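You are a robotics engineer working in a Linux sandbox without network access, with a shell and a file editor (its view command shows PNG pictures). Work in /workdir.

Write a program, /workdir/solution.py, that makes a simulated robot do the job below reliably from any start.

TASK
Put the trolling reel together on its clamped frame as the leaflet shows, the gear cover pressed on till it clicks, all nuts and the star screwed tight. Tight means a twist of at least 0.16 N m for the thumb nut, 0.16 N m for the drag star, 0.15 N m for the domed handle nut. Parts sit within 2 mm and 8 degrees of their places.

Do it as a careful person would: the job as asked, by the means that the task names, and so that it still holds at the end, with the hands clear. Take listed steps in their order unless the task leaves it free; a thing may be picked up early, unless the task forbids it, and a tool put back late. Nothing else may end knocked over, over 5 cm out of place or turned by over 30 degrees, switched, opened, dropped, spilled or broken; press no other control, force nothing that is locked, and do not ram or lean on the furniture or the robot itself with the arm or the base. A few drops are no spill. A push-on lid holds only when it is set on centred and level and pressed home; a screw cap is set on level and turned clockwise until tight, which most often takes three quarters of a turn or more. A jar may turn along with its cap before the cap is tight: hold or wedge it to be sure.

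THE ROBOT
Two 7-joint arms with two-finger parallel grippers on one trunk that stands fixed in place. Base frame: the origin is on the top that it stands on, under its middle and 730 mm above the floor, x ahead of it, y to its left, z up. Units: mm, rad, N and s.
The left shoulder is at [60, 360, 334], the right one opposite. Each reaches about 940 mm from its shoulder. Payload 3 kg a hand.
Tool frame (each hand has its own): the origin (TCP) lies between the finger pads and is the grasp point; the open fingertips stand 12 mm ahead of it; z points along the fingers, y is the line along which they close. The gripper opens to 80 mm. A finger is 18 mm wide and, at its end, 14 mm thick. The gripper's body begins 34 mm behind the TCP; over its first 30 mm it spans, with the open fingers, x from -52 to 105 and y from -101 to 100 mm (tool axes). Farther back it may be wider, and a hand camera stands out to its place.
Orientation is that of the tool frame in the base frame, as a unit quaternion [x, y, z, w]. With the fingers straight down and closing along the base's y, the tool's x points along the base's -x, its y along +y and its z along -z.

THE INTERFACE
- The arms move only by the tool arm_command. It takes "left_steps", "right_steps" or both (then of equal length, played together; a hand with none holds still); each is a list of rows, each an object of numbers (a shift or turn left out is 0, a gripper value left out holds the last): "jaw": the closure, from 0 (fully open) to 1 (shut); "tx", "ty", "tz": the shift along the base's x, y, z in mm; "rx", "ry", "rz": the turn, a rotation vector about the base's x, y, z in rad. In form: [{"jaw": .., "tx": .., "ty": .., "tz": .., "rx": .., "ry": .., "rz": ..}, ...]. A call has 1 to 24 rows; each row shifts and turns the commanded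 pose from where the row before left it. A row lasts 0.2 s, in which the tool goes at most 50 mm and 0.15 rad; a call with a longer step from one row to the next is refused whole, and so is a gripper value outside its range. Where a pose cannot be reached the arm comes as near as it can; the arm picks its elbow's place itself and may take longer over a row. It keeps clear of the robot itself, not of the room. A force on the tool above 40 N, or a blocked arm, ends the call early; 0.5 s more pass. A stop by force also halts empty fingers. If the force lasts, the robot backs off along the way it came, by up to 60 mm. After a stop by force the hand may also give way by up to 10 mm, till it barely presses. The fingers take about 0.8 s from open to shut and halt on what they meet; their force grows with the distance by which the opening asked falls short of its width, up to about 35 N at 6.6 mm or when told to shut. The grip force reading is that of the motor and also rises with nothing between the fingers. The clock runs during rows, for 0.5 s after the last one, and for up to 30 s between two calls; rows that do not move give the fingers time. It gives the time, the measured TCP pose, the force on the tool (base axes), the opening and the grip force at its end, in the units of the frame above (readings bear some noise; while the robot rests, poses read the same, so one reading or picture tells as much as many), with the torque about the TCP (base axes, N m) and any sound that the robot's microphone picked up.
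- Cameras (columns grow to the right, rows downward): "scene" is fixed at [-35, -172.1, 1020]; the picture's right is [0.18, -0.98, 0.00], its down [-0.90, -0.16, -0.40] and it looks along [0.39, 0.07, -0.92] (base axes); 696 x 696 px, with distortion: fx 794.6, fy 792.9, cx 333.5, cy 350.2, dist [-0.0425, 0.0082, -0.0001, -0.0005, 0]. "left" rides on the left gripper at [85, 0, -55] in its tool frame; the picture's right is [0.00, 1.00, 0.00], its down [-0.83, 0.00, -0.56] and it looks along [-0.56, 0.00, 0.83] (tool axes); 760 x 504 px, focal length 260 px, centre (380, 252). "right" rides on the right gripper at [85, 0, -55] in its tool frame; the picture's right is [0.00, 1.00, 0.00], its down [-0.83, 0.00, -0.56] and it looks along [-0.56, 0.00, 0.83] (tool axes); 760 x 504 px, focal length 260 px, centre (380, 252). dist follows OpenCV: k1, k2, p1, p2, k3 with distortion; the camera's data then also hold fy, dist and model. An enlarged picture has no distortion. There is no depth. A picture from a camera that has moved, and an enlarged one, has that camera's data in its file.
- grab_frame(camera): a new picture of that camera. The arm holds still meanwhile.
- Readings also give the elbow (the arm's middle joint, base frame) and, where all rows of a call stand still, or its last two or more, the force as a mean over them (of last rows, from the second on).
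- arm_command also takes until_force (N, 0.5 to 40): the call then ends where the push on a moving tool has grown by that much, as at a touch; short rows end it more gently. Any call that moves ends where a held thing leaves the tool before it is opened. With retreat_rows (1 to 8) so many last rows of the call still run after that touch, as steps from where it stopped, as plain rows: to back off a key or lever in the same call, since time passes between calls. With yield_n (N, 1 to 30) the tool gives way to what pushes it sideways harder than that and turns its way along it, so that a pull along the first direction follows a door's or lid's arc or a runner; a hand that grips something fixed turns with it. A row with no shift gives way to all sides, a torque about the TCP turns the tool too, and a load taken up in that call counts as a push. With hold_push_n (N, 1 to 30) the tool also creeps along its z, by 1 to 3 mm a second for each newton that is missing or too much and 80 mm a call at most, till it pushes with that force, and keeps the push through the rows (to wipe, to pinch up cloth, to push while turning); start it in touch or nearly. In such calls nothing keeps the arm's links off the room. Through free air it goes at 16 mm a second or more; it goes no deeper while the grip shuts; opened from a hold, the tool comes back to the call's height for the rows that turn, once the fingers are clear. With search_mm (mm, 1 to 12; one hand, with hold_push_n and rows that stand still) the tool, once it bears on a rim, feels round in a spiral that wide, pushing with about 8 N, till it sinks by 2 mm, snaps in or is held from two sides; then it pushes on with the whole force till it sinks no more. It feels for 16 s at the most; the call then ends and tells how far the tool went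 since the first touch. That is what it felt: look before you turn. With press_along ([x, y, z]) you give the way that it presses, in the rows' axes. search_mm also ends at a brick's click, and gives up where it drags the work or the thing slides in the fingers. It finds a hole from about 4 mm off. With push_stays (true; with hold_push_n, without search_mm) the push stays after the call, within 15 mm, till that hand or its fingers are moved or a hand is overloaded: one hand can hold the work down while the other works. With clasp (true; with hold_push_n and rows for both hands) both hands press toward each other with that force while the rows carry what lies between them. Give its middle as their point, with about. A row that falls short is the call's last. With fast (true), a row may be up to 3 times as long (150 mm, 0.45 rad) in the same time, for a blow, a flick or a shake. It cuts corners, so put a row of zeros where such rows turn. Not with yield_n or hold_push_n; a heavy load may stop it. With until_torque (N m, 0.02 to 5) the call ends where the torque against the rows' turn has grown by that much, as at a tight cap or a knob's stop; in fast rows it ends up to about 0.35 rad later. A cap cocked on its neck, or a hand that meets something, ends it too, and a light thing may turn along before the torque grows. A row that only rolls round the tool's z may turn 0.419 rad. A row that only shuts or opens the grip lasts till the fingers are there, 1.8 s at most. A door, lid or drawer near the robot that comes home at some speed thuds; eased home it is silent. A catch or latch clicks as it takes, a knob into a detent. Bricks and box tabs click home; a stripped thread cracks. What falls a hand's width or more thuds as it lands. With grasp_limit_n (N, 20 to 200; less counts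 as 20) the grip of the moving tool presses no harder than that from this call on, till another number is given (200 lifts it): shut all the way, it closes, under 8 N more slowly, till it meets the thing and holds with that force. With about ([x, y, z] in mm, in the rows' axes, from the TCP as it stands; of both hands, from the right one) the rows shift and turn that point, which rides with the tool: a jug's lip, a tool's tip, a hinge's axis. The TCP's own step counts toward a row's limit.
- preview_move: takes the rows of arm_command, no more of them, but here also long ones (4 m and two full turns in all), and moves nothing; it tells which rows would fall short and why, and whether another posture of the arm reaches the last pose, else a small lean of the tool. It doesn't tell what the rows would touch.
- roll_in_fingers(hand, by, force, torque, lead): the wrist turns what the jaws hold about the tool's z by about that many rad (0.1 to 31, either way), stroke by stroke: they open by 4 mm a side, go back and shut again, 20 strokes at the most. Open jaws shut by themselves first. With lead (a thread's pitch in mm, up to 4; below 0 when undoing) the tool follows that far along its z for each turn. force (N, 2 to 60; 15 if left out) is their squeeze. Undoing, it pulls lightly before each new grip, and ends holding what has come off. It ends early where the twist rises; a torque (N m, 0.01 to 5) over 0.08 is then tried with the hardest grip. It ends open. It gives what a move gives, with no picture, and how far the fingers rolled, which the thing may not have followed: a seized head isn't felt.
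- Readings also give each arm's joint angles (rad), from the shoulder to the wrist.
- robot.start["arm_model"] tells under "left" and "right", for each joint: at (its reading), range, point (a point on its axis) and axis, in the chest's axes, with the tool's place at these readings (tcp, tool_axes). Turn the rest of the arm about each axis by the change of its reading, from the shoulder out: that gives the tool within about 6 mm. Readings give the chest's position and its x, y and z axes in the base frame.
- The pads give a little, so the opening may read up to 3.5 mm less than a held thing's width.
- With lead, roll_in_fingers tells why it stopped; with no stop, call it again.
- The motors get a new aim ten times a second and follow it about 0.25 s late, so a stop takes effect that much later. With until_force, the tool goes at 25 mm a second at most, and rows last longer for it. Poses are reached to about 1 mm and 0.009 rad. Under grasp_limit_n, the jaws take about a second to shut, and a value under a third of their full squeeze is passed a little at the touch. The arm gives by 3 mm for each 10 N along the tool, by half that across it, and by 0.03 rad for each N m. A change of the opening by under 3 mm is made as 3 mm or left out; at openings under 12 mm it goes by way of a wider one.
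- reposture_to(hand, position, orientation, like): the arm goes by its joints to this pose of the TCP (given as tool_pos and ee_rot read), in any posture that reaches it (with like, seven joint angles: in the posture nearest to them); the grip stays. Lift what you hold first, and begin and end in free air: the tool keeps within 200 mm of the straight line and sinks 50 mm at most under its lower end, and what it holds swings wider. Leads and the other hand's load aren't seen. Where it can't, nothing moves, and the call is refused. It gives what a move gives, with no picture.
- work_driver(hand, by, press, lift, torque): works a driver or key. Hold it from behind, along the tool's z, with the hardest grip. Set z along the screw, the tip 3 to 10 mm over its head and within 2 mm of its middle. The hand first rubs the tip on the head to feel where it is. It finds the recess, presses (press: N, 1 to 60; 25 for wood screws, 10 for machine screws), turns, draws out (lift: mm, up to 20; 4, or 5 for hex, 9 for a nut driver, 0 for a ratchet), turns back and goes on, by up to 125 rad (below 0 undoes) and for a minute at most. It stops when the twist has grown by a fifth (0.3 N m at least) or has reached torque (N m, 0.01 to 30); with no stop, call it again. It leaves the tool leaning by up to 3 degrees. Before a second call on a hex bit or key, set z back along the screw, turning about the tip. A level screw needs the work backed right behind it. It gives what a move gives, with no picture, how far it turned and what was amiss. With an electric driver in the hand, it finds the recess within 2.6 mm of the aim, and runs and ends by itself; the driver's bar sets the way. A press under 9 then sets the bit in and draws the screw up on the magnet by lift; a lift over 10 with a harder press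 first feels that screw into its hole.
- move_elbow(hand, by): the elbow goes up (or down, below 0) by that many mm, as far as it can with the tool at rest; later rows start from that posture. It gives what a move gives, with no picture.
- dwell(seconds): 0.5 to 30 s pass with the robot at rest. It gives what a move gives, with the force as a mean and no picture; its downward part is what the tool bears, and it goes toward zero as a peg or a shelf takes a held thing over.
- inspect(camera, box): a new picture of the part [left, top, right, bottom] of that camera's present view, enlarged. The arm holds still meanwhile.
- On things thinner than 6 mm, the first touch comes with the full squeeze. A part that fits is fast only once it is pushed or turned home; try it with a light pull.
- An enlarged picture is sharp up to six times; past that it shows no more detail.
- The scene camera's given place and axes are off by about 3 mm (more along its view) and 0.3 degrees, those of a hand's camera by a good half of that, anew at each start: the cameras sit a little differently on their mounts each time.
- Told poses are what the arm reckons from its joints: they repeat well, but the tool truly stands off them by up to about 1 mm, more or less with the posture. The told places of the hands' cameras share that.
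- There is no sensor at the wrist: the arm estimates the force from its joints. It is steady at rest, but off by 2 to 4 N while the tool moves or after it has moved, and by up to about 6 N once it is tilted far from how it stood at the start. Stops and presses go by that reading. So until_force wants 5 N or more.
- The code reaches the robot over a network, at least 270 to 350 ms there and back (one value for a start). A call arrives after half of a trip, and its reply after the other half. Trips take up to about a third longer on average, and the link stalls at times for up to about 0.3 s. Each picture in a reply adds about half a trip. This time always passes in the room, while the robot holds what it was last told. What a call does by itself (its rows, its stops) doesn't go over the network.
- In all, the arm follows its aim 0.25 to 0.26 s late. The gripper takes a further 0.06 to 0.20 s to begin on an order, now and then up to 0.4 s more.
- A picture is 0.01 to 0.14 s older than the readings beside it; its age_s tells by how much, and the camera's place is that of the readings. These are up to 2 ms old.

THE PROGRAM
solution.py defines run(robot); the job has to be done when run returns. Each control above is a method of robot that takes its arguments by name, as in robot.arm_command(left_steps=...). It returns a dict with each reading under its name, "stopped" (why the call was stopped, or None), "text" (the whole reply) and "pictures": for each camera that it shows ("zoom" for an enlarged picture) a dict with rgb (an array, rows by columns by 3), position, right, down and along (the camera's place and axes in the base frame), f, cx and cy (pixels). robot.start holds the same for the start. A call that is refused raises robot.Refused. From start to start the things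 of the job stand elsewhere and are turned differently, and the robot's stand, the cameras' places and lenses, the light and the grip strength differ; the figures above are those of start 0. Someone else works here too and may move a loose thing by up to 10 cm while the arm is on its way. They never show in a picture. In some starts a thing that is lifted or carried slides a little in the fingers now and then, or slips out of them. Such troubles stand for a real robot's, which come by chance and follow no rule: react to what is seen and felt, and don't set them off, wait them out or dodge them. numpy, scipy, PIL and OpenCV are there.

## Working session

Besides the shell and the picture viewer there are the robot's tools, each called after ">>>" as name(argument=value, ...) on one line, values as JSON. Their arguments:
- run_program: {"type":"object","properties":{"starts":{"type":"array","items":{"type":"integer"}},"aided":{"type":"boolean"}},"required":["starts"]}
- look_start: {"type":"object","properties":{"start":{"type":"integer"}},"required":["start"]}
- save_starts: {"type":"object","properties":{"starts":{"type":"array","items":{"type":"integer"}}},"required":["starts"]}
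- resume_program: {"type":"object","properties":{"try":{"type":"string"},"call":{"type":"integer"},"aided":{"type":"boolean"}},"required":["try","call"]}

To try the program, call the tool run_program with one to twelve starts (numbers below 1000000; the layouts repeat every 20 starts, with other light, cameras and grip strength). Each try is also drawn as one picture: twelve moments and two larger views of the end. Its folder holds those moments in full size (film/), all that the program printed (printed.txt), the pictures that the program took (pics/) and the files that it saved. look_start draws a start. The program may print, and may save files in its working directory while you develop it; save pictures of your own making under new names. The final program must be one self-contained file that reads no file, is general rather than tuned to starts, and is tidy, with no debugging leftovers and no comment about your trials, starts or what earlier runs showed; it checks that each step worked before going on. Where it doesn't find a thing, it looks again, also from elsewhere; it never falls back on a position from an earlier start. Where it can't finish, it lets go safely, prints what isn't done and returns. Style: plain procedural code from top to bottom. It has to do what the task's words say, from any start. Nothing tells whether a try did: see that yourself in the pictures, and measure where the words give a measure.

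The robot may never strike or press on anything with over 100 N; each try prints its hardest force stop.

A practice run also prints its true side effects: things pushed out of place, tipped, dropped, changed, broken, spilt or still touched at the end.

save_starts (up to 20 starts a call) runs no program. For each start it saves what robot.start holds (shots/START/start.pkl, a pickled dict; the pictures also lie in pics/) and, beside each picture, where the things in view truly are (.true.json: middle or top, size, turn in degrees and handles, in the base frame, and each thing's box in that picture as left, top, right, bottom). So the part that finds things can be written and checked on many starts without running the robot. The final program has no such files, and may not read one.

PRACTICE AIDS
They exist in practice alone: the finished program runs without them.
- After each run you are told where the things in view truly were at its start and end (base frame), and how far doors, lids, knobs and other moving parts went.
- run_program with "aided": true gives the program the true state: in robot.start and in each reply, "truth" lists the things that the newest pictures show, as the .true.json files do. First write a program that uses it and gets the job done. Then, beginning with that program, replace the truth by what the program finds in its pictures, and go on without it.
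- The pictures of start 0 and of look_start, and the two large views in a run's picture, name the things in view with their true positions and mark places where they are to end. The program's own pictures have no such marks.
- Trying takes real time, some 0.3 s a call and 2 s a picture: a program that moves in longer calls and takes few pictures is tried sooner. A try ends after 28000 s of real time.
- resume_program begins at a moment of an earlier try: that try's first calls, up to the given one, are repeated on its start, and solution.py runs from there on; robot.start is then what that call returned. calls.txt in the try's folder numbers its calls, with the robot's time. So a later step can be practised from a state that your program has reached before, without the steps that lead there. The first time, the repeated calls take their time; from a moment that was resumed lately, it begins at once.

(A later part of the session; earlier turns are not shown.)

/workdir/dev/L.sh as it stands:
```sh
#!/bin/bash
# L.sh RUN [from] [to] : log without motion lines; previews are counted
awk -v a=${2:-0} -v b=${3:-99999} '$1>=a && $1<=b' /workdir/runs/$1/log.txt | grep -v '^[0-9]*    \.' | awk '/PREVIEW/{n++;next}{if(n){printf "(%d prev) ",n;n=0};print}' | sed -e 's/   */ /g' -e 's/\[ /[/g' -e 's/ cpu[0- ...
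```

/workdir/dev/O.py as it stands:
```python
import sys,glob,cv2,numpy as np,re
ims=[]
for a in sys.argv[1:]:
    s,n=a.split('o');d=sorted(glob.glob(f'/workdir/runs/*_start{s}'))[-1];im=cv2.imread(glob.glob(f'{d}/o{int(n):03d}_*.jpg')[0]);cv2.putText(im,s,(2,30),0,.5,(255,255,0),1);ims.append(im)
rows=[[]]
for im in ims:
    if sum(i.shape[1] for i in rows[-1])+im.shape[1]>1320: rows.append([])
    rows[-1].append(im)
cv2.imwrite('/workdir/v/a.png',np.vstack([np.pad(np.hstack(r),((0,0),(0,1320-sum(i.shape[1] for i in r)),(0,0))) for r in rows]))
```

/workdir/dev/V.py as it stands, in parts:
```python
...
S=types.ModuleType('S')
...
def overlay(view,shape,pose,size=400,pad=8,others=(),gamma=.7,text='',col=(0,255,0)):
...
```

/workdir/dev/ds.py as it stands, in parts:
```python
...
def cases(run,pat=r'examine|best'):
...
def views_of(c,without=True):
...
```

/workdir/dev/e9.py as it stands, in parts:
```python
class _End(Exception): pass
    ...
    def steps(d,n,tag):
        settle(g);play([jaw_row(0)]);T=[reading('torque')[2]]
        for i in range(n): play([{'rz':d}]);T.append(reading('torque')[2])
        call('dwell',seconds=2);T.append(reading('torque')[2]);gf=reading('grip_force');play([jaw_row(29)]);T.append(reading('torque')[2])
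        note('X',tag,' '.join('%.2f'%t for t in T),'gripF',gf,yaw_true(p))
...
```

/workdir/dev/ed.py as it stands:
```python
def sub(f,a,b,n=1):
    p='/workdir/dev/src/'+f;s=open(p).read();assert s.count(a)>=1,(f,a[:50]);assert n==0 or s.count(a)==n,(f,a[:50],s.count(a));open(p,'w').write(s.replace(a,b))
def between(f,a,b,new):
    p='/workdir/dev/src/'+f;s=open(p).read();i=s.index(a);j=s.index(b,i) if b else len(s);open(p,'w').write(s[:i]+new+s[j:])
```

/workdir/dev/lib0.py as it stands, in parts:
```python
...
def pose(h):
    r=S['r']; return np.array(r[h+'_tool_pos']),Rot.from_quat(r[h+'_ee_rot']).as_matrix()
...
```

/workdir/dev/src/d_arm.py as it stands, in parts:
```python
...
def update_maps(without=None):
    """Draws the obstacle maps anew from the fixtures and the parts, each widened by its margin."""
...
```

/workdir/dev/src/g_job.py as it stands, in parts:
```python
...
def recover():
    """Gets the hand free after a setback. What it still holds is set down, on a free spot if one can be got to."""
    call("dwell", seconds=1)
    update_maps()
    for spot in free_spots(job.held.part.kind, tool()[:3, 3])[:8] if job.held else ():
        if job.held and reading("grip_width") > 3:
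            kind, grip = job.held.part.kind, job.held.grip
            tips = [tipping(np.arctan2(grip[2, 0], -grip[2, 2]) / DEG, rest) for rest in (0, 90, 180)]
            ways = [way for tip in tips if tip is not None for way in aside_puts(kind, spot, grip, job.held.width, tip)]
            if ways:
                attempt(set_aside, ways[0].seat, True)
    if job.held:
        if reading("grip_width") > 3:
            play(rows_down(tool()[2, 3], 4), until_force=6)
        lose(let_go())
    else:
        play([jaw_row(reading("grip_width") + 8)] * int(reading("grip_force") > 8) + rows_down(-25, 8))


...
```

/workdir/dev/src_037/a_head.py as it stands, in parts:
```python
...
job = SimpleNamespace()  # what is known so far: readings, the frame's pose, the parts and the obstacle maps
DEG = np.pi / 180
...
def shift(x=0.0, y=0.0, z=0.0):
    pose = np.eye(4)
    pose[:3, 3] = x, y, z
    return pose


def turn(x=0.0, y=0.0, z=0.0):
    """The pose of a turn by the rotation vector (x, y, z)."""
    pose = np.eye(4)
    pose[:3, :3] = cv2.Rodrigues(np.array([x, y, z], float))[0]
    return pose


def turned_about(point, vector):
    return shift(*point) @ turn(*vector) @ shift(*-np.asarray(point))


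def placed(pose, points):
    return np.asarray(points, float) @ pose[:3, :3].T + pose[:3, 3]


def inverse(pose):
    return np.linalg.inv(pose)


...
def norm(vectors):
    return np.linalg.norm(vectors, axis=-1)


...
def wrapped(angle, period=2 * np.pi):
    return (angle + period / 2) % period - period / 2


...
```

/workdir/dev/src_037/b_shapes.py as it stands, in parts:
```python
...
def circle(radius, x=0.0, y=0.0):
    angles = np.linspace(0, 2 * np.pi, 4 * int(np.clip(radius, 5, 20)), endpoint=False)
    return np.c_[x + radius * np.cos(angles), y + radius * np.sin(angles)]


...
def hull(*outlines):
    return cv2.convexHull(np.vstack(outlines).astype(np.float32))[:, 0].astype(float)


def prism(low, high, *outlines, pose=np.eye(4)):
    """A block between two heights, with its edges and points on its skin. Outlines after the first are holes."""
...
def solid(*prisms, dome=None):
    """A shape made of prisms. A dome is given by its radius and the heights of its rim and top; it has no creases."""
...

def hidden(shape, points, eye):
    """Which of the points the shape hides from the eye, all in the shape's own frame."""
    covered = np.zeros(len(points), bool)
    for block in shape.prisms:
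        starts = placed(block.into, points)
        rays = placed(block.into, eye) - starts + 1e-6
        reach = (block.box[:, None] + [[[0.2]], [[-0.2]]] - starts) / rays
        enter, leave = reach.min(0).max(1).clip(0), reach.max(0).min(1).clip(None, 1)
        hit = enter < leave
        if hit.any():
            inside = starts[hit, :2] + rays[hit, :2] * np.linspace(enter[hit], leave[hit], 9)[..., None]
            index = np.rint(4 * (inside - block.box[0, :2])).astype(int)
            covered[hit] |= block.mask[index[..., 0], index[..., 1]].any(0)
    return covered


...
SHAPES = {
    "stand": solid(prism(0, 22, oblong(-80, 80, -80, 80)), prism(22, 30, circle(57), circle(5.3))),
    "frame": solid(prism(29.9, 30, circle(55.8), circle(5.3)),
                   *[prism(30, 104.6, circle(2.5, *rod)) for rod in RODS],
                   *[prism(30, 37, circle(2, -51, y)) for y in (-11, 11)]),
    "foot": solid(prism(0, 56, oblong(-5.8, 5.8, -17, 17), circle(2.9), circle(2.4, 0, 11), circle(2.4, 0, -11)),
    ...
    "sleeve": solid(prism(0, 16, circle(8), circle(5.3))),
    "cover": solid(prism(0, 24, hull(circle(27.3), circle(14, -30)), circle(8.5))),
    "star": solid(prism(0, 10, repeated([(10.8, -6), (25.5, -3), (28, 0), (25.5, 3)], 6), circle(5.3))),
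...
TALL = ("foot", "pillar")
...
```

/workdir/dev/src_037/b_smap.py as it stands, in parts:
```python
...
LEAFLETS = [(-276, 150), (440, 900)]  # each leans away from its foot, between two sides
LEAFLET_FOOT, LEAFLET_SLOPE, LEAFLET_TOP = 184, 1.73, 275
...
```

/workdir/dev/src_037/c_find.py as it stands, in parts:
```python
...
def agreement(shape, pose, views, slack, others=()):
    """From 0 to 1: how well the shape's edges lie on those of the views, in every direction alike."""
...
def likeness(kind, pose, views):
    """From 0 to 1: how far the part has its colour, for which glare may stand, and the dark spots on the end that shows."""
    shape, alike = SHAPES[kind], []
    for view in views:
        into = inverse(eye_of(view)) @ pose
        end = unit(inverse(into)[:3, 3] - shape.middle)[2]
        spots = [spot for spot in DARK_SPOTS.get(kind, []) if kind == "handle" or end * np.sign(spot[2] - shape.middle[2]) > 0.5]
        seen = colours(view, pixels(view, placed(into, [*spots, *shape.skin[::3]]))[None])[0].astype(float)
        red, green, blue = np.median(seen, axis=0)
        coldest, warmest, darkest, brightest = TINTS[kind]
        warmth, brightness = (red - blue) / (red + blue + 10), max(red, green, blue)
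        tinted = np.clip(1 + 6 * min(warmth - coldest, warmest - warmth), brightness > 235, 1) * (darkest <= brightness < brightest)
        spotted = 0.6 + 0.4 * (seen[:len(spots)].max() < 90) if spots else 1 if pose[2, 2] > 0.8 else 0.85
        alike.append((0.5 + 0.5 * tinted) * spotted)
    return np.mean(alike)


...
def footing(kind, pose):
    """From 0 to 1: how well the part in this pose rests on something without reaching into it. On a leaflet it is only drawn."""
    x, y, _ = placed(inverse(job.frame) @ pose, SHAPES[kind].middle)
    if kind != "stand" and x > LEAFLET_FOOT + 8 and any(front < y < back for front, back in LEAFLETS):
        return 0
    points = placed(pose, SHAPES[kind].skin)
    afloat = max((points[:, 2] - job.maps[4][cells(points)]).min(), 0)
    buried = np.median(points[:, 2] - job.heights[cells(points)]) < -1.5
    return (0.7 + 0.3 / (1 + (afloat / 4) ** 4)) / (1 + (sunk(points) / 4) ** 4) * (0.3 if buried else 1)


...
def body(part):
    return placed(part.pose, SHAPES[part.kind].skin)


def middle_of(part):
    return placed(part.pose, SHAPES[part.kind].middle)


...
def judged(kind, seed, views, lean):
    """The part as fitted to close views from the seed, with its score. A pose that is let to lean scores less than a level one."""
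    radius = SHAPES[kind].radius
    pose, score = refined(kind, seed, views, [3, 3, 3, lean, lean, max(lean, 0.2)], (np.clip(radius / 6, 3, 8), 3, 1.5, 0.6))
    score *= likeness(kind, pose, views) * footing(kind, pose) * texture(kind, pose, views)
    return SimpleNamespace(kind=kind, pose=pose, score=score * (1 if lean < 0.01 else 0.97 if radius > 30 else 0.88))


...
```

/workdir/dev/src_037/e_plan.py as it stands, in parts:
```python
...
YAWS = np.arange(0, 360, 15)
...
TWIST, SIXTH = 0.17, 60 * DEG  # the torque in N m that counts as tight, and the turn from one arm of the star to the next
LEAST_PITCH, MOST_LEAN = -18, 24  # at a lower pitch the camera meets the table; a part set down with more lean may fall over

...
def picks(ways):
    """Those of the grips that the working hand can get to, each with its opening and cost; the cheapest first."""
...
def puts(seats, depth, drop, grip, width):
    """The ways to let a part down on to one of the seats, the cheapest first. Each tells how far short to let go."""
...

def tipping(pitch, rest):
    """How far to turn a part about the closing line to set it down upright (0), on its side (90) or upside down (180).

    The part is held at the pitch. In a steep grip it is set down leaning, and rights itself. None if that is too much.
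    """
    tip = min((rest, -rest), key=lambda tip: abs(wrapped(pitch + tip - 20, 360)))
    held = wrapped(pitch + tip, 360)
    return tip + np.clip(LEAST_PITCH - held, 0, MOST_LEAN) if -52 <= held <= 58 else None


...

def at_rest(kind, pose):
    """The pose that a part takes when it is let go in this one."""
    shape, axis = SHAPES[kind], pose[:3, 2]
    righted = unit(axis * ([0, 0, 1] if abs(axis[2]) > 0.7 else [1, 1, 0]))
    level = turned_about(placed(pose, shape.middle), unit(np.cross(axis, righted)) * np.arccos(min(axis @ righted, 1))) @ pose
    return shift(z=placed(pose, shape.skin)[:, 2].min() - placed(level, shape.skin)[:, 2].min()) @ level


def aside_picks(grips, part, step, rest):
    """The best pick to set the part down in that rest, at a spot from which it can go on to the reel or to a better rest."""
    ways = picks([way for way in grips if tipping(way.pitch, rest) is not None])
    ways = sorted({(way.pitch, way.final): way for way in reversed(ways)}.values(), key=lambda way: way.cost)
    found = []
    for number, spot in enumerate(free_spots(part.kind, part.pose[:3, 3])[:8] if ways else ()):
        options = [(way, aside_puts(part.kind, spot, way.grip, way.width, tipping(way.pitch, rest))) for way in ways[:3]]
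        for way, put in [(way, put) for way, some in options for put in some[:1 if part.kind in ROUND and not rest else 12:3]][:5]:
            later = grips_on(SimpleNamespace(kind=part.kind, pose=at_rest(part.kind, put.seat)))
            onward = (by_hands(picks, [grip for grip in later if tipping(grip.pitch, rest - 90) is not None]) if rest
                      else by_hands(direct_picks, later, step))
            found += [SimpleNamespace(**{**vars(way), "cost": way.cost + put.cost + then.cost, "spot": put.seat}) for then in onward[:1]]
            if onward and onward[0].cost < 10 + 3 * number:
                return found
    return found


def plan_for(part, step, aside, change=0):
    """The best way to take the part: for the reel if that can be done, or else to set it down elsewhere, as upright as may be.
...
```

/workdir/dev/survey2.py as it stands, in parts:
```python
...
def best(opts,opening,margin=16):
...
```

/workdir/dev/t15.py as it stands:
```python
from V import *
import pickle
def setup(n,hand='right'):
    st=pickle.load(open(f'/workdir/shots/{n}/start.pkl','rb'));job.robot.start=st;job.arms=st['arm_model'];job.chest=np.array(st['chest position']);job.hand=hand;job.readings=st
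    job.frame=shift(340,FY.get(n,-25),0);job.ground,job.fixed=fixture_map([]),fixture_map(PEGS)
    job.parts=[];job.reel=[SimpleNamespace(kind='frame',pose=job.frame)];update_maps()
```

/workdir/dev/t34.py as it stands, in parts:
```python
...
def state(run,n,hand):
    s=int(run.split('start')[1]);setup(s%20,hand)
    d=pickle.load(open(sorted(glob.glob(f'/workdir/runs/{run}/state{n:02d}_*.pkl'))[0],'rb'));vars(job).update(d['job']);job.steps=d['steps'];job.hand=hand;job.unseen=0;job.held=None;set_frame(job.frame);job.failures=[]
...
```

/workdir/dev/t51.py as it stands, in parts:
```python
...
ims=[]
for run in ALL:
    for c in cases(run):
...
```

```bash
cd /workdir/dev; export OMP_NUM_THREADS=1; cat > t72.py <<'E'
from ds import *
O=hull(circle(27.3),circle(14,-30));I=hull(circle(24.7),circle(11.4,-30))
old=SHAPES['cover']
def mk(rim):
    s=solid(prism(0,24,O,I),prism(22,24,I,circle(8.5)))
    import cv2
    d=np.array([abs(cv2.pointPolygonTest(I.astype(np.float32),(float(x),float(y)),True)) for x,y,_ in s.edges[:,0]])
    s.edges=s.edges[(d>0.5)|(rim&(s.edges[:,0,2]<0.1))];return s
for run in ['037_start152','035_start118','035_start119','035_start124','037_start142']:
    for c in cases(run):
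        if c.kind!='cover' or not c.ok: continue
        V=views_of(c);out=[]
        SHAPES['cover']=old
        seed=shift(*c.pos)@turn(z=c.yaw*DEG);seed=judged('cover',seed,V,.15).pose
        flip=seed@turned_about(old.middle,(np.pi,0,0))
        for s in (old,mk(False),mk(True)):
            SHAPES['cover']=s;out+=['%.2f/%.2f'%(judged('cover',seed,V,.15).score,judged('cover',flip,V,.15).score)]
        print(run[-3:],c.o,out,[(x[3]) for x in c.truth],flush=True)
E
timeout 500 python3 t72.py
```

```text
152 45 ['0.75/0.64', '0.77/0.56', '0.76/0.37'] []
152 47 ['0.73/0.62', '0.70/0.69', '0.69/0.70'] ['180']
152 48 ['0.78/0.66', '0.75/0.73', '0.74/0.73'] ['180']
152 51 ['0.64/0.55', '0.63/0.59', '0.61/0.62'] ['175']
152 58 ['0.80/0.68', '0.77/0.72', '0.76/0.72'] ['180']
152 59 ['0.74/0.64', '0.70/0.69', '0.69/0.69'] ['180']
152 60 ['0.69/0.60', '0.69/0.61', '0.69/0.62'] ['180']
152 64 ['0.44/0.40', '0.57/0.40', '0.56/0.43'] ['6', '175']
152 67 ['0.64/0.55', '0.63/0.55', '0.62/0.64'] ['175']
152 70 ['0.62/0.53', '0.61/0.54', '0.59/0.60'] ['175']
152 71 ['0.65/0.55', '0.62/0.55', '0.61/0.64'] ['175']
152 72 ['0.74/0.63', '0.72/0.62', '0.71/0.67'] ['175']Traceback (most recent call last):
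  File "/workdir/dev/t72.py", line 10, in <module>
    for c in cases(run):
             ~~~~~^^^^^
  File "/workdir/dev/ds.py", line 8, in cases
    calls=[(int(l.split()[0]),float(l.split()[1]),l.split()[3]) for l in open(f'/workdir/runs/{run}/calls.txt') if len(l.split())>3]
                                                                         ~~~~^^^^^^^^^^^^^^^^^^^^^^^^^^^^^^^^^^
FileNotFoundError: [Errno 2] No such file or directory: '/workdir/runs/035_start118/calls.txt'
```

```bash
cd /workdir/dev; export OMP_NUM_THREADS=1; cat > /tmp/e.py <<'E'
from ed import *
sub('b_shapes.py','''def hidden(shape, points, eye):''','''def cap(height, outside, inside, hole):
    """A hollow shape that is open below and has a hole in its top. No edge shows where its top joins its wall."""
    shape = solid(prism(0, height, outside, inside), prism(height - 2, height, inside, hole))
    shape.edges = shape.edges[[z < 0.1 or abs(cv2.pointPolygonTest(np.float32(inside), (x, y), True)) > 0.5 for x, y, z in shape.edges[:, 0]]]
    return shape


def hidden(shape, points, eye):''')
sub('b_shapes.py','solid(prism(0, 24, hull(circle(27.3), circle(14, -30)), circle(8.5)))','cap(24, hull(circle(27.3), circle(14, -30)), hull(circle(24.7), circle(11.4, -30)), circle(8.5))')
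sub('c_find.py','if spots else 1 if pose[2, 2] > 0.8 else 0.85','if spots else 1 if pose[2, 2] > 0.8 or kind == "cover" else 0.85')
sub('c_find.py','''    """From 0 to 1: how well the part in this pose rests on something without reaching into it. On a leaflet it is only drawn."""
    x, y, _ = placed(inverse(job.frame) @ pose, SHAPES[kind].middle)
    if kind != "stand" and x > LEAFLET_FOOT + 8 and any(front < y < back for front, back in LEAFLETS):
        return 0
''','''    """From 0 to 1: how well a loose part in this pose rests on something without reaching into it.

    On a leaflet it is only drawn, and where the reel has its like it is that one.
    """
    middle = placed(pose, SHAPES[kind].middle)
    x, y, _ = placed(inverse(job.frame), middle)
    if (kind != "stand" and x > LEAFLET_FOOT + 8 and any(front < y < back for front, back in LEAFLETS)
            or any(part.kind == kind and norm(middle_of(part) - middle) < 16 for part in job.reel)):
        return 0
''')
E
PYTHONPATH=. python3 /tmp/e.py; ls ../runs | tr '\n' ' '; cat t70.py; python3 t51.py 152o45 152o47 152o48 152o51 152o58 152o60 152o67 152o70
```

```text
002_start0 003_start0 004_start16 005_start1 006_start1 007_start1 008_start1 009_start1 010_start1 011_start1 012_start1 013_start1 014_start1 015_start1 015_start17 015_start3 015_start6 016_start10 016_start11 016_start12 016_start13 016_start16 016_start17 016_start18 016_start19 016_start2 016_start5 016_start6 016_start9 017_start0 017_start6 018_start6 019_start0 019_start6 020_start21 020_start27 021_start22 021_start27 021_start34 022_start41 022_start43 022_start44 022_start46 022_start49 022_start52 022_start56 022_start57 023_start44 024_start27 025_start44 026_start6 027_start6 028_start60 028_start61 028_start63 028_start65 028_start66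 028_start68 028_start69 028_start70 028_start71 028_start76 029_start6 030_start6 031_start82 031_start84 031_start86 031_start87 031_start90 031_start92 031_start93 031_start94 031_start95 031_start97 031_start98 031_start99 032_start13 033_start100 033_start102 033_start103 033_start106 033_start108 033_start109 033_start110 033_start111 033_start113 033_start116 033_start118 033_start119 034_start106 035_start124 035_start125 035_start126 035_start129 035_start130 035_start131 035_start133 035_start134 035_start136 035_start137 035_start138 035_start146 036_start131 037_start140 037_start141 037_start142 037_start143 037_start147 037_start148 037_start150 037_start152 037_start155 037_start157 037_start159 037_start166 from t34 import *
import sys
def show(part,step):
    t=time.time();w=plan_for(part,step,False);print('plan',None if not w else (w.hand,w.yaw,w.pitch,round(w.cost,1),round(w.rise,1),None if w.spot is None else w.spot[:3,3],'slope %.0f'%(np.arcsin((w.end@w.grip)[2,1])/DEG)),'%.1fs'%(time.time()-t))
    t=time.time();update_maps(without=part);ws=by_hands(slides,part);update_maps()
    print('slides',len(ws),[(w.hand,w.move.round(0),round(w.cost,1),w.over[:3,3].round(0),round(yaw_of(w.over)/DEG),round(np.arccos(-w.over[2,2])/DEG)) for w in ws[:2]],'%.1fs'%(time.time()-t))
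    return ws
state('035_start131',2,'left');job.mistakes=[]
job.parts=[p for p in job.parts if p.kind!='pillar']
for x,y in ((415,61.5),(475,61.5),(340,61.5),(300,-113)):
    p=SimpleNamespace(kind='pillar',pose=shift(x-28,y,6)@turn(y=np.pi/2),dropped=True,score=.5);job.parts.append(p);update_maps()
    print(x,y);show(p,job.steps[2]);job.parts.pop()
for k,x,y in (('sleeve',340,62),('pinion',330,62)):
    p=SimpleNamespace(kind=k,pose=shift(x,y,0),dropped=True,score=.5);job.parts.append(p);update_maps()
    print(k,x,y);show(p,[s for s in job.steps if s.kind==k][0]);job.parts.pop()

Traceback (most recent call last):
  File "/workdir/dev/t51.py", line 4, in <module>
    for c in cases(run):
             ~~~~~^^^^^
  File "/workdir/dev/ds.py", line 18, in cases
    out.append(SimpleNamespace(run=run,t=t,ok=m[2]=='examine',kind=m[3],dropped=bool(m[4]),pos=np.array(m[5].split(),float),yaw=float(m[6]),tilt=float(m[7]),up=m[8] and float(m[8]),ns=ns,pics=[pic[n] for n in ns],hand=hand,truth=tr,o=re.search(r' o(\d+)',l)[1]))
                                                                                                                                                                                                 ~~~^^^
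KeyError: 312
```

```bash
cd /workdir/dev; export OMP_NUM_THREADS=1; sed -i 's/pics=\[pic\[n\] for n in ns\]/pics=[pic.get(n) for n in ns]/' ds.py; sed -i 's/^for run in ALL:/for run in [r for r in ALL if any(a.startswith(r.split("start")[1]+"o") for a in sys.argv)]:/' t51.py; python3 t51.py 152o45 152o47 152o48 152o51 152o58 152o60 152o67 152o70 142o51
cat > t73.py <<'E'
from t34 import *
def show(part,step):
    t=time.time();w=plan_for(part,step,False);print('plan',None if not w else (w.hand,w.yaw,w.pitch,round(w.cost,1),round(w.rise,1),None if w.spot is None else (w.spot[:3,3],'up%.2f'%w.spot[2,2]),'slope %.0f'%(np.arcsin((w.end@w.grip)[2,1])/DEG)),'%.1fs'%(time.time()-t),flush=True);return w
if __name__=='__main__':
  state('037_start152',13,'left');job.mistakes=[];job.barred=[];plan_for.__globals__['is_barred']=lambda p:False
  job.parts=[p for p in job.parts if p.kind!='cover'];S=SHAPES['cover']
  def rest(R,x,y,z=0):
    P=R@shift(*-S.middle);P[2,3]-=placed(P,S.skin)[:,2].min();return shift(x,y,z)@P
  for name,R,pos in [('flip',turn(x=np.pi),(180,60,0)),('flip',turn(z=1)@turn(x=np.pi),(430,-196,8)),('flip on shaft',turn(x=np.pi),(365,-24,111))]+[('flat side',turn(z=a)@turn(x=np.pi/2)@turn(z=s*-26.3*DEG+(s<0)*np.pi),(180,60,0)) for a in (0,2) for s in (1,-1)]+[('big end',turn(y=np.pi/2),(180,60,0))]:
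    p=SimpleNamespace(kind='cover',pose=rest(R,*pos),dropped=True,score=.5);job.parts.append(p);update_maps();print(name,pos,np.ptp(body(p),axis=0),end=' ');show(p,job.steps[13]);job.parts.pop()
E
python3 t73.py
```

```text
142o51 cover 0.86 ag0.86 lk1.00 tx1.00 ft1.00 t0 [ 335. -173.   20.] | was True 0.1 [] 1s
152o45 cover 0.78 ag0.78 lk1.00 tx1.00 ft1.00 t0 [  54. -168.   12.] | was True 0.1 [] 1s
152o47 cover 0.85 ag0.85 lk1.00 tx1.00 ft1.00 t180 [  18. -155.   12.] | was True 0.1 [('18.0, -156.0, 12.0', '180')] 9s
152o48 cover 0.89 ag0.89 lk1.00 tx1.00 ft1.00 t180 [  19. -155.   12.] | was True 0.2 [('18.0, -156.0, 12.0', '180')] 8s
152o51 cover 0.74 ag0.76 lk1.00 tx1.00 ft1.00 t175 [365. -23. 123.] | was True 5.1 [('365.0, -24.0, 123.0', '175')] 8s
152o58 cover 0.87 ag0.87 lk1.00 tx1.00 ft1.00 t180 [ 431. -194.   20.] | was True 0.1 [('430.0, -196.0, 20.0', '180')] 6s
152o60 cover 0.77 ag0.88 lk0.88 tx1.00 ft1.00 t180 [ 420. -188.   20.] | was True 0.2 [('420.0, -190.0, 20.0', '180')] 5s
152o67 cover 0.75 ag0.78 lk0.99 tx1.00 ft1.00 t175 [366. -24. 123.] | was True 4.5 [('366.0, -26.0, 123.0', '175')] 8s
152o70 cover 0.71 ag0.77 lk0.95 tx1.00 ft1.00 t175 [366. -23. 123.] | was True 6.9 [('366.0, -24.0, 123.0', '175')] 14s
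flip (180, 60, 0) [71.3 54.6 24. ] plan ('right', np.int64(156), 180, np.float64(15.0), 0.0, (array([258.16, 143.78,  32.  ]), 'up-1.00'), 'slope -0') 10.4s
flip (430, -196, 8) [57.5  66.54 24.  ] plan ('left', np.int64(285), 180, np.float64(15.5), 0.0, (array([ 425.91, -186.47,   32.  ]), 'up-1.00'), 'slope 0') 14.2s
flip on shaft (365, -24, 111) [71.3 54.6 24. ] plan ('left', np.int64(180), -132, np.float64(19.1), 0.0, (array([ 424.74, -188.36,   57.92]), 'up-0.41'), 'slope -0') 2.5s
flat side (180, 60, 0) [68.19 24.   54.6 ] plan ('left', np.int64(105), 105, np.float64(16.5), 0.0, (array([ 444.51, -194.69,   35.29]), 'up0.00'), 'slope 11') 1.5s
flat side (180, 60, 0) [68.19 24.   54.6 ] plan ('right', np.int64(255), 105, np.float64(17.2), 0.0, (array([143.86, 123.42,  27.29]), 'up0.00'), 'slope -11') 1.0s
flat side (180, 60, 0) [50.17 71.94 54.6 ] plan ('right', np.int64(105), 58, np.float64(20.7), 0.0, (array([252.38, 154.43,   8.  ]), 'up1.00'), 'slope 11') 3.6s
flat side (180, 60, 0) [50.17 71.92 54.6 ] plan ('left', np.int64(75), -90, np.float64(15.4), 0.0, (array([ 415.66, -194.69,   35.29]), 'up0.00'), 'slope 11') 1.7s
big end (180, 60, 0) [24.  54.6 71.3] plan ('left', np.int64(-24), -52, np.float64(21.6), 0.0, (array([ 432.68, -190.68,   19.09]), 'up0.91'), 'slope -17') 5.3s
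```

```bash
cd /workdir/dev; export OMP_NUM_THREADS=1; cat > t74.py <<'E'
from t34 import *
import sys
plan_for.__globals__['is_barred']=lambda p:False
def rest(kind,R,x,y,z=0):
    S=SHAPES[kind];P=R@shift(*-S.middle);P[2,3]-=placed(P,S.skin)[:,2].min();return shift(x,y,z)@P
def chainplan(kind,pose,step,n=5):
    p=SimpleNamespace(kind=kind,pose=pose,dropped=True,score=.5);job.parts.append(p);out=[];t=time.time()
    for _ in range(n):
        update_maps();w=plan_for(p,step,False)
        if not w: out.append('NONE');break
        if w.spot is None: out.append(f'{w.hand[0]} y{w.yaw} p{w.pitch} REEL');break
        p.pose=at_rest(kind,w.spot);out.append(f"{w.hand[0]} y{w.yaw} p{w.pitch} -> {middle_of(p).round()} up{w.spot[2,2]:.1f}/{p.pose[2,2]:.1f}")
    job.parts.pop();print(kind,placed(pose,SHAPES[kind].middle).round(),'up%.1f'%pose[2,2],' | '.join(out),'%.0fs'%(time.time()-t),flush=True)
if __name__=='__main__':
  state('037_start152',13,'left');job.mistakes=[];job.barred=[]
  job.parts=[p for p in job.parts if p.kind!='cover']
  for R,pos in [(turn(x=np.pi),(180,60,0)),(turn(z=1)@turn(x=np.pi),(430,-196,8)),(turn(x=np.pi),(365,-24,111)),(turn(x=np.pi/2)@turn(z=-26.3*DEG),(180,60,0))]:
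    chainplan('cover',rest('cover',R,*pos),job.steps[13])
E
python3 t74.py
```

```text
cover [180.  60.  12.] up-1.0 r y156 p180 -> [250. 146.  20.] up-1.0/-1.0 | r y75 p-132 -> [150. 146.  29.] up-0.4/-0.0 | r y75 p-52 -> [150. 156.  12.] up0.9/1.0 | r y12 p0 REEL 20s
cover [ 430. -196.   20.] up-1.0 l y285 p180 -> [ 430. -194.   20.] up-1.0/-1.0 | l y90 p-132 -> [ 430. -194.   35.] up-0.4/-0.0 | r y90 p-52 -> [ 430. -194.   20.] up0.9/1.0 | l y-12 p0 REEL 19s
cover [365. -24. 123.] up-1.0 l y180 p-132 -> [ 430. -194.   44.] up-0.4/-0.0 | r y180 p-52 REEL 3s
cover [180.  60.  31.] up0.0 l y105 p105 -> [ 430. -194.   37.] up0.0/0.0 | l y285 p-52 -> [ 430. -194.   20.] up0.9/1.0 | l y-12 p0 REEL 5s
```

```bash
cd /workdir/dev; export OMP_NUM_THREADS=1; cat > /tmp/e.py <<'E'
from ed import *
sub('e_plan.py','''LEAST_PITCH, MOST_LEAN = -18, 24  # at a lower pitch the camera meets the table; a part set down with more lean may fall over''',
'''LEAST_PITCHES = np.array([-38, -30, -18])  # at lower pitches the camera meets the table, by the height of the grip
MOST_LEAN = 24  # a part set down with more lean may fall over''')
between('e_plan.py','def tipping(pitch, rest):','def at_rest(','''def tippings(pitch, rest):
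    """How far to turn a part about the closing line to set it down upright (0), on its side (90) or upside down (180).

    The part is held at the pitch. In a steep grip it is set down leaning, and rights itself. The least lean comes first.
    """
    tip = min((rest, -rest), key=lambda tip: abs(wrapped(pitch + tip - 20, 360)))
    held = wrapped(pitch + tip, 360)
    return sorted(set(tip + np.clip(LEAST_PITCHES - held, 0, MOST_LEAN))) if -52 <= held <= 58 else []


def puts_at(spot, kind, pose, grip, width):
    """The ways to set a part down on a spot as it lies in the pose, but for a turn about the upright."""
    pose = shift(*-placed(pose, SHAPES[kind].middle)) @ pose
    pose[2, 3] -= placed(pose, SHAPES[kind].skin)[:, 2].min()
    return puts([shift(*spot) @ turn(z=yaw * DEG) @ pose for yaw in YAWS], 25, 0, grip, width)


def aside_puts(kind, spot, grip, width, tips):
    """The ways to set a part down on a spot, turned about the closing line by the first tip that works. Tall parts are stood straight."""
    poses = [turn(*(0 if kind in TALL and abs(tip) < 45 else tip * DEG) * grip[:3, 1]) for tip in tips]
    return next(filter(None, (puts_at(spot, kind, pose, grip, width) for pose in poses)), [])


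''')
sub('e_plan.py','picks([way for way in grips if tipping(way.pitch, rest) is not None])','picks([way for way in grips if tippings(way.pitch, rest)])')
sub('e_plan.py','tipping(way.pitch, rest))) for way in ways[:3]]','tippings(way.pitch, rest))) for way in ways[:3]]')
sub('e_plan.py','if tipping(grip.pitch, rest - 90) is not None]','if tippings(grip.pitch, rest - 90)]')
sub('g_job.py','''            tips = [tipping(np.arctan2(grip[2, 0], -grip[2, 2]) / DEG, rest) for rest in (0, 90, 180)]
            ways = [way for tip in tips if tip is not None for way in aside_puts(kind, spot, grip, job.held.width, tip)]
''','''            tips = [tip for rest in (0, 90, 180) for tip in tippings(np.arctan2(grip[2, 0], -grip[2, 2]) / DEG, rest)]
            ways = aside_puts(kind, spot, grip, job.held.width, tips)
''')
E
cat ed.py; PYTHONPATH=. python3 /tmp/e.py; grep -n "def at_rest" src/e_plan.py; python3 t74.py; cd ..; T=$(grep "DROP ON PURPOSE head" runs/037_start157/log.txt | tail -1 | cut -d' ' -f1); W=190 dev/L.sh 037_start157 $T 9999 | sed -n 1,22p;  T=$(grep "DROP ON PURPOSE handle" runs/037_start148/log.txt | tail -1 | cut -d' ' -f1); W=190 dev/L.sh 037_start148 $T 9999 | sed -n 1,22p
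```

```text
def sub(f,a,b,n=1):
    p='/workdir/dev/src/'+f;s=open(p).read();assert s.count(a)>=1,(f,a[:50]);assert n==0 or s.count(a)==n,(f,a[:50],s.count(a));open(p,'w').write(s.replace(a,b))
def between(f,a,b,new):
    p='/workdir/dev/src/'+f;s=open(p).read();i=s.index(a);j=s.index(b,i) if b else len(s);open(p,'w').write(s[:i]+new+s[j:])
185:def at_rest(kind, pose):
cover [180.  60.  12.] up-1.0 r y156 p180 -> [250. 146.  20.] up-1.0/-1.0 | r y75 p-132 -> [150. 146.  29.] up-0.2/-0.0 | r y90 p-52 -> [150. 156.  12.] up0.9/1.0 | r y12 p0 REEL 17s
cover [ 430. -196.   20.] up-1.0 l y285 p180 -> [ 430. -194.   20.] up-1.0/-1.0 | l y90 p-132 -> [ 430. -194.   35.] up-0.1/0.0 | l y90 p-52 -> [ 430. -194.   20.] up1.0/1.0 | l y192 p0 REEL 19s
cover [365. -24. 123.] up-1.0 l y180 p-132 -> [ 430. -194.   44.] up-0.1/0.0 | l y180 p-52 REEL 2s
cover [180.  60.  31.] up0.0 l y105 p105 -> [ 430. -194.   37.] up0.0/0.0 | l y285 p-52 -> [ 430. -194.   20.] up1.0/1.0 | l y0 p0 REEL 5s
488 DROP ON PURPOSE head plate [393.6 -53.9 173.7]
492 SETBACK do_step do_step/bring/<genexpr>/fetch/put_on/travel/_drop : dropped on purpose
497 recover lost[('head plate', array([363.9, -53.8, 171.8]))]
509 hunt head plate at[363.9 -53.8 171.8] False TRUTH reel head plate[513.0, -49.0, 21.0]y-33.0t137;
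573 survey thumb(515,236)0.77 black(351,100)0.69 star(330,-259)0.61 handle(179,64)0.52 cover(71,-201)0.55 thumb(166,-50)0.67 steel(350,166)0.64 thumb(306,-179)0.63 sleeve(264,-292)0.63 domed
573 TRUTH reel head plate[513.0, -49.0, 21.0]y-33.0t137;
573 plan_for head plate NONE
618 best head plate [502.3 -299.4 79.4] y-1.5 t83.5 [0.14] o14
618 SETBACK do_step do_step/bring/<genexpr>/fetch/examine : the head plate is not where it was seen
643 recover lost[]
(1 prev) 686 survey star(330,-259)0.67 handle(179,64)0.53 black(351,101)0.63 pinion(599,162)0.69 steel(350,166)0.62 sleeve(264,-292)0.66 domed(414,-317)0.62 thumb(166,-50)0.63 thumb(305,-179
686 TRUTH reel head plate[513.0, -49.0, 21.0]y-33.0t137;
729 hunt head plate at[340.2 -24.3 0. ] False [503.9 -31.2 31.6]up-0.9 0.26 TRUTH reel head plate[513.0, -49.0, 21.0]y-33.0t137;
729 plan_for head plate NONE
770 best head plate [497.7 -26.8 46.7] y-164.4 t45.4 [0.43] o15
770 SETBACK do_step do_step/bring/<genexpr>/fetch/examine : the head plate is not where it was seen
795 recover lost[]
829 survey handle(179,64)0.58 star(330,-259)0.63 thumb(514,236)0.73 black(350,100)0.68 cover(72,-202)0.56 steel(350,166)0.64 thumb(166,-51)0.64 domed(413,-317)0.61 thumb(305,-180)0.59 sleeve
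829 TRUTH reel head plate[513.0, -49.0, 21.0]y-33.0t137;
829 plan_for head plate right yaw135 pitch30 open24 cost13.4 spotNone
869 best head plate [504.5 -41.5 48.5] y-59.8 t32.0 [0.21] o16
869 SETBACK do_step do_step/bring/<genexpr>/fetch/examine : the head plate is not where it was seen
2837 DROP ON PURPOSE handle [377.3 23.6 234.4]
2841 SETBACK do_step do_step/bring/<genexpr>/fetch/take/_drop : dropped on purpose
2846 recover lost[('handle', array([377.6, -24.2, 234.3]))]
2859 hunt handle at[377.6 -24.2 234.3] False TRUTH reel handle[508.0, -44.0, 9.0]y-95.0t87;
2911 survey domed(193,-43)0.64 handle(518,-26)0.31
2911 TRUTH reel foot[284.0, -25.0, 58.0]y89.0t180; reel head plate[343.0, -25.0, 122.0]y-90.0t6; small pinion[340.0, -25.0, 103.0]y-92.0t175; main gear[372.0, -25.0, 99.0]y-4.0t6; black drag
2943 hunt handle at[341.3 -24.4 -0. ] False [518.4 -26.3 23.8]up-0.1 0.31 TRUTH reel handle[508.0, -44.0, 9.0]y-95.0t87;
2943 plan_for handle right yaw165 pitch90 open32 cost16.4 spot[434. -207.9 29.1]
2980 best handle [527.5 -45. 15. ] y175.8 t75.6 [0.34] o76
2980 SETBACK do_step do_step/bring/<genexpr>/fetch/examine : the handle is not where it was seen
2993 recover lost[]
3030 survey domed(193,-44)0.73 handle(518,-45)0.35
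3030 TRUTH reel foot[284.0, -25.0, 58.0]y89.0t180; reel head plate[343.0, -25.0, 122.0]y-90.0t6; small pinion[340.0, -25.0, 103.0]y-92.0t175; main gear[372.0, -25.0, 99.0]y-4.0t6; black drag
3030 plan_for handle NONE
3060 best handle [529.8 -51.9 24.5] y176.9 t88.4 [0.3] o77
3060 SETBACK do_step do_step/bring/<genexpr>/fetch/examine : the handle is not where it was seen
3076 recover lost[]
3110 survey domed(193,-43)0.64 handle(524,-221)0.28
3110 TRUTH reel foot[284.0, -25.0, 58.0]y89.0t180; reel head plate[343.0, -25.0, 122.0]y-90.0t6; small pinion[340.0, -25.0, 103.0]y-92.0t175; main gear[372.0, -25.0, 99.0]y-4.0t6; black drag
3144 hunt handle at[341.3 -24.4 -0. ] False [524.4 -221.2 30. ]up-1.0 0.28 TRUTH reel handle[508.0, -44.0, 9.0]y-95.0t87;
3144 plan_for handle left yaw135 pitch-132 open25 cost28.9 spot[427.3 -204. 57.7]
3203 best handle [525.6 -196.2 44.2] y-178.2 t18.0 [0.3] o78
```

```bash
cd /workdir; python3 dev/O.py 157o15 157o16 148o76 148o77 2>&1 | tail -2; ls runs/037_start157/film | head -20
```

```text
00_0s.png
01_55s.png
02_96s.png
03_184s.png
04_291s.png
05_475s.png
06_675s.png
07_961s.png
08_1187s.png
09_1476s.png
10_1728s.png
11_2057s.png
```

View /workdir/v/a.png

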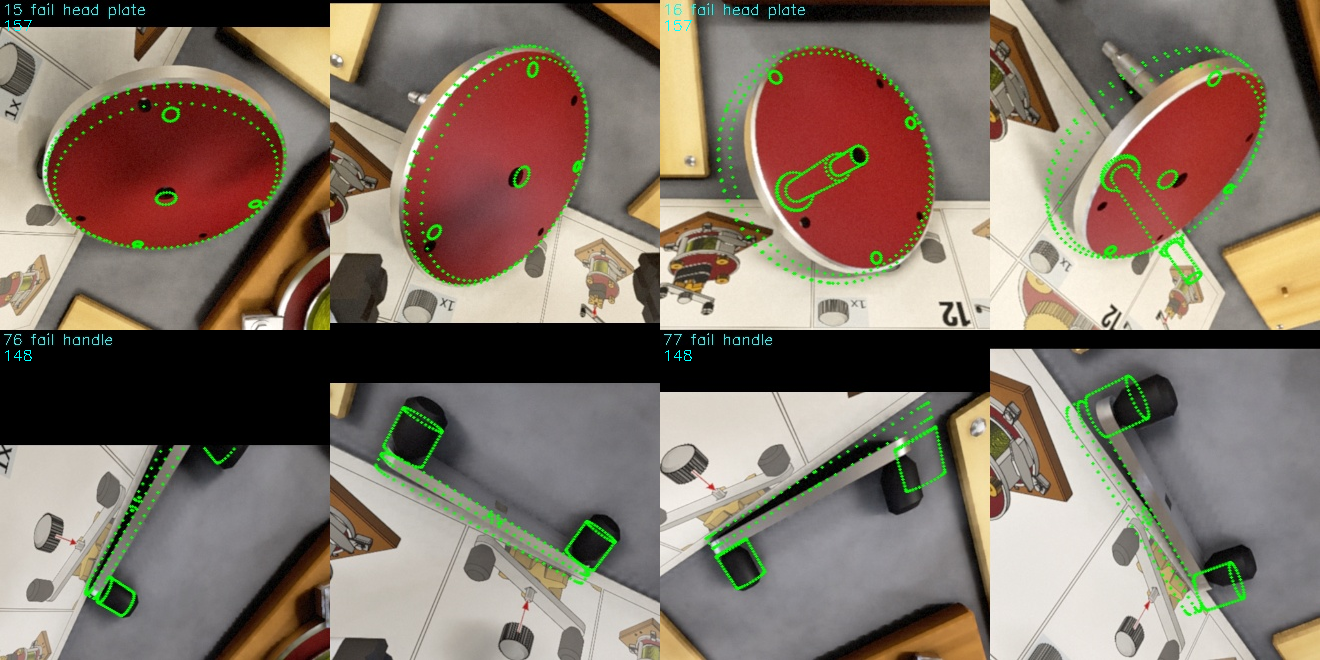

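```bash
cd /workdir; cat > dev/t75.py <<'E'
import re,glob,collections
for pat,runs in (('DROP ON PURPOSE',sorted(glob.glob('runs/037*'))),('left the tool',sorted(glob.glob('runs/03[135]*')+glob.glob('runs/028*')))):
  tab=collections.defaultdict(list)
  for r in runs:
    try: L=[l for l in open(r+'/log.txt') if 'SETBACK' not in l or 'left the tool' not in l]
    except: continue
    kind=None;ev=[]
    for i,l in enumerate(L):
        m=re.match(r'\d+ take ([a-z ]+) hover',l)
        if m: kind=m[1]
        if pat in l: ev.append((i,kind))
    for n,(i,k) in enumerate(ev):
        t=int(L[i].split()[0]);res='FATAL';tilt='?'
        for j,l in enumerate(L[i+1:]):
            m=re.search(r'hunt .*TRUTH.*\[(\d+)\.0, (-?\d+)\.0, (\d+)\.0\]y\S+t(\d+)',l)
            if m and tilt=='?': tilt=f'z{m[3]}t{m[4]}'
            if pat in l and (i+1+j,k) in ev: res='redrop';break
            if f'DONE {k}' in l: res=str(int(l.split()[0])-t);break
        tab[k].append(f"{r.split('start')[1]}:{tilt}:{res}")
  print(pat)
  for k,v in tab.items(): print(' ',k,len(v),' '.join(v))
E
python3 dev/t75.py
```

```text
DROP ON PURPOSE
  pillar 3 140:z36t0:81 142:z26t90:redrop 142:z10t98:94
  thumb nut 11 140:z7t0:152 141:z106t0:82 150:z17t0:redrop 150:z17t0:redrop 150:z17t0:84 155:z7t0:320 155:z7t0:81 166:z11t158:redrop 166:z7t180:redrop 166:z11t90:redrop 166:z11t90:230
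  cover 12 140:z12t0:122 141:z118t14:148 152:z12t180:redrop 152:z123t175:redrop 152:z20t180:redrop 152:z20t180:redrop 152:z123t175:redrop 152:z123t175:redrop 152:z123t175:redrop 152:z123t175:redrop 152:z123t175:FATAL 159:z12t0:337
  star 3 140:z23t25:437 141:z19t165:redrop 141:?:301
  handle 18 140:z45t36:redrop 140:z154t5:redrop 140:z109t0:redrop 140:z93t135:FATAL 141:z15t0:redrop 141:z103t87:redrop 141:z154t6:redrop 141:z13t92:redrop 141:z9t87:redrop 141:z151t2:redrop 141:z17t87:redrop 141:?:FATAL 147:z133t0:redrop 147:z17t87:FATAL 148:z23t0:redrop 148:z100t114:redrop 148:z9t87:FATAL 159:z129t176:FATAL
  spool 4 142:z56t0:125 152:z53t16:redrop 152:z53t16:143 166:z56t0:99
  sleeve 6 142:z40t0:redrop 142:z7t90:FATAL 148:z8t0:redrop 148:z8t0:146 155:?:FATAL 159:z7t90:318
  foot 3 143:z19t90:FATAL 147:z28t0:108 150:z28t0:106
  head plate 4 148:z43t0:redrop 148:z43t0:109 150:z55t12:123 157:z21t137:FATAL
  pinion 1 148:z16t90:173
  black washer 2 148:z9t0:redrop 148:z9t0:105
  main gear 3 155:z12t0:redrop 155:z12t0:redrop 155:z12t0:153
  domed nut 1 166:z7t0:FATAL
left the tool
  head plate 2 61:z50t7:113 125:z43t0:128
  star 2 61:z19t0:252 84:z13t0:228
  handle 3 63:z17t87:132 124:z101t0:FATAL 136:z23t0:129
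  main gear 4 68:z20t0:131 97:?:243 98:z12t0:redrop 98:?:FATAL
  thumb nut 8 70:?:redrop 70:?:redrop 70:?:FATAL 84:z101t0:233 97:z12t0:FATAL 98:z13t31:304 116:z9t0:284 126:z12t0:FATAL
  steel washer 2 84:z102t26:111 126:z18t180:100
  domed nut 3 109:z101t0:275 116:z9t180:FATAL 126:z7t0:FATAL
  cover 1 124:z19t0:FATAL
  pillar 2 131:z36t0:160 131:z58t0:FATAL
```

```bash
cd /workdir; T=$(grep "== STEP 15" runs/037_start147/log.txt | tail -1 | cut -d' ' -f1); W=230 dev/L.sh 037_start147 $T 9999 | sed -n 1,14p;  T=$(grep "DROP ON PURPOSE handle" runs/037_start159/log.txt | tail -1 | cut -d' ' -f1); W=170 dev/L.sh 037_start159 $T 9999 | sed -n 1,32p
```

```text
1595 seen_on_reel star off[-0.4 0.1 -5.2] [372.4 -24.5 128.8] y70.7 t0.3 s0.82 next0.40 o49 drag star[370.0, -25.0, 133.0]y-49.0t0;
1595 do_step DONE star real3951
1595 == STEP 15 handle call 805
1595 plan_for handle left yaw270 pitch0 open30 cost3.7 spotNone
1609 examine handle [164.7 -114.3 1.1] y24.7 t0.1 up1.0 [0.78] o50
1609 plan_for handle left yaw270 pitch0 open30 cost2.9 spotNone
1630 take handle hover0.78 all0.78 d[-0. 0. 0.2] w14.8/16.0
1635 has_slid handle False d[0.4 0.4 0. ] r[0.4 0.2 0.1] tight0.79 loose0.80 d[0.4 0.4 0.4] r[0.5 0.5 0.1] o51
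1655 seen_on_reel handle off[0.2 -0.1 0.7] [372.9 -24.7 143.2] y-1.1 t0.0 s0.21 next0.20 o52 reel handle[375.0, -25.0, 154.0]y90.0t5;
1667 seen_on_reel handle off[0.7 -0. 3.6] [373.5 -24.6 146.1] y-0.5 t0.1 s0.34 next0.31 o53
1667 SETBACK do_step do_step/check_seat/give_up_seat : the handle is not on its seat
1672 recover lost[('handle', array([372.8, -24.6, 155.8]))]
1683 hunt handle at[372.8 -24.6 155.8] True [377.7 -24.2 153.1]up1.0 0.75 TRUTH reel handle[375.0, -25.0, 154.0]y90.0t5;
1683 plan_for handle right yaw90 pitch0 open30 cost5.4 spotNone
2910 DROP ON PURPOSE handle [359.2 -22.1 175.9]
2913 SETBACK do_step do_step/bring/<genexpr>/fetch/put_on/travel/_drop : dropped on purpose
2918 recover lost[('handle', array([360. , -20.7, 185.8]))]
2931 hunt handle at[360. -20.7 185.8] True [360.7 -19.6 130.4]up-1.0 0.48 TRUTH reel handle[359.0, -19.0, 129.0]y78.0t176;
2931 plan_for handle left yaw75 pitch-132 open32 cost20.1 spot[409.8 -202.1 69. ]
2957 best handle [361.8 -19.3 145.4] y168.4 t4.7 [0.47] o81
2957 SETBACK do_step do_step/bring/<genexpr>/fetch/examine : the handle is not where it was seen
2970 recover lost[]
3017 survey domed(222,-27)0.80 handle(460,-396)0.23
3017 TRUTH white spacer sleeve[373.0, -25.0, 118.0]y160.0t176; reel handle[359.0, -19.0, 129.0]y78.0t176;
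3017 plan_for handle NONE
3048 best handle [464.8 -389. 34.8] y90.5 t9.8 [0.31] o82
3048 SETBACK do_step do_step/bring/<genexpr>/fetch/examine : the handle is not where it was seen
3059 recover lost[]
(1 prev) 3099 survey domed(222,-27)0.73 handle(446,-395)0.35
3099 TRUTH white spacer sleeve[373.0, -25.0, 118.0]y160.0t176; reel handle[359.0, -19.0, 129.0]y78.0t176;
3124 hunt handle at[341.2 -25.4 -0. ] True [446.3 -394.8 22.5]up0.9 0.35 TRUTH reel handle[359.0, -19.0, 129.0]y78.0t176;
3124 plan_for handle left yaw0 pitch-45 open32 cost14.8 spot[417.7 -211.4 11.3]
3180 best handle [465.5 -393.5 2.4] y90.2 t0.0 [0.39] o83
3180 SETBACK do_step do_step/bring/<genexpr>/fetch/examine : the handle is not where it was seen
3192 recover lost[]
3245 survey domed(222,-27)0.77 handle(519,-196)0.33
3245 TRUTH white spacer sleeve[373.0, -25.0, 118.0]y160.0t176; reel handle[359.0, -19.0, 129.0]y78.0t176;
3245 plan_for handle left yaw135 pitch-132 open32 cost22.1 spot[411. -199.2 57.7]
3295 best handle [529. -179.6 56.7] y-164.2 t31.3 [0.39] o84
3295 SETBACK do_step do_step/bring/<genexpr>/fetch/examine : the handle is not where it was seen
3309 recover lost[]
3365 survey domed(222,-27)0.72 handle(428,-391)0.28
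3365 TRUTH white spacer sleeve[373.0, -25.0, 118.0]y160.0t176; reel handle[359.0, -19.0, 129.0]y78.0t176;
3390 hunt handle at[341.2 -25.4 -0. ] False [428. -390.8 14.3]up-1.0 0.28 TRUTH reel handle[359.0, -19.0, 129.0]y78.0t176;
3390 plan_for handle NONE
3422 best handle [450. -389.8 34. ] y90.1 t5.5 [0.32] o85
```

```bash
cd /workdir/dev; export OMP_NUM_THREADS=1; cat > /tmp/e.py <<'E'
from ed import *
sub('c_find.py','if kind == "handle" or end * np.sign(spot[2] - shape.middle[2]) > 0.5]','if end * np.sign(spot[2] - shape.middle[2]) > (-0.4 if kind == "handle" else 0.5)]')
E
PYTHONPATH=. python3 /tmp/e.py; python3 t51.py 159o81 148o76 148o77 157o15 157o16
cat > t76.py <<'E'
from ds import *
for c in cases('037_start148'):
    if c.o in('76','77'):
        V=views_of(c);job.parts=[];update_maps();S=SHAPES['handle'];best=[]
        for yaw in np.arange(0,360,5):
            P=shift(508,-44,9)@turn(z=yaw*DEG)@turn(y=87*DEG)@shift(*-S.middle)
            if abs(P[0,2])>.95: best.append(judged('handle',P,V,.1))
        f=max(best,key=lambda f:f.score);print(c.o,f.score,middle_of(f),f.pose[:3,2],agreement(S,f.pose,V,.5),likeness('handle',f.pose,V),footing('handle',f.pose))
        ims=[overlay(v,S,f.pose,440) for v in V];cv2.imwrite(f'/workdir/v/b{c.o}.png',np.hstack(ims))
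cv2.imwrite('/workdir/v/b.png',np.vstack([cv2.imread(f'/workdir/v/b{o}.png') for o in (76,77)]))
E
python3 t76.py
```

```text
148o76 handle 0.33 ag0.34 lk1.00 tx1.00 ft1.00 t96 [512. -45.  13.] | was False 75.6 [] 8s
148o77 handle 0.30 ag0.32 lk1.00 tx1.00 ft0.97 t61 [515. -42.  12.] | was False 88.4 [] 7s
157o15 head plate 0.43 ag0.52 lk0.85 tx1.00 ft1.00 t134 [512. -47.  22.] | was False 45.4 [] 15s
157o16 head plate 0.20 ag0.21 lk1.00 tx1.00 ft1.00 t30 [491. -31.  78.] | was False 32.0 [] 15s
159o81 handle 0.44 ag0.72 lk0.64 tx1.00 ft1.00 t177 [361. -20. 132.] | was False 4.7 [] 7s
76 0.5051923304263966 [510.5  -43.48   8.72] [-1.    0.08  0.04] 0.5208168354911304 1.0 1.0
77 0.4557726104890122 [511.75 -43.33   9.68] [-0.99  0.09 -0.06] 0.4698686706072291 1.0 1.0
```

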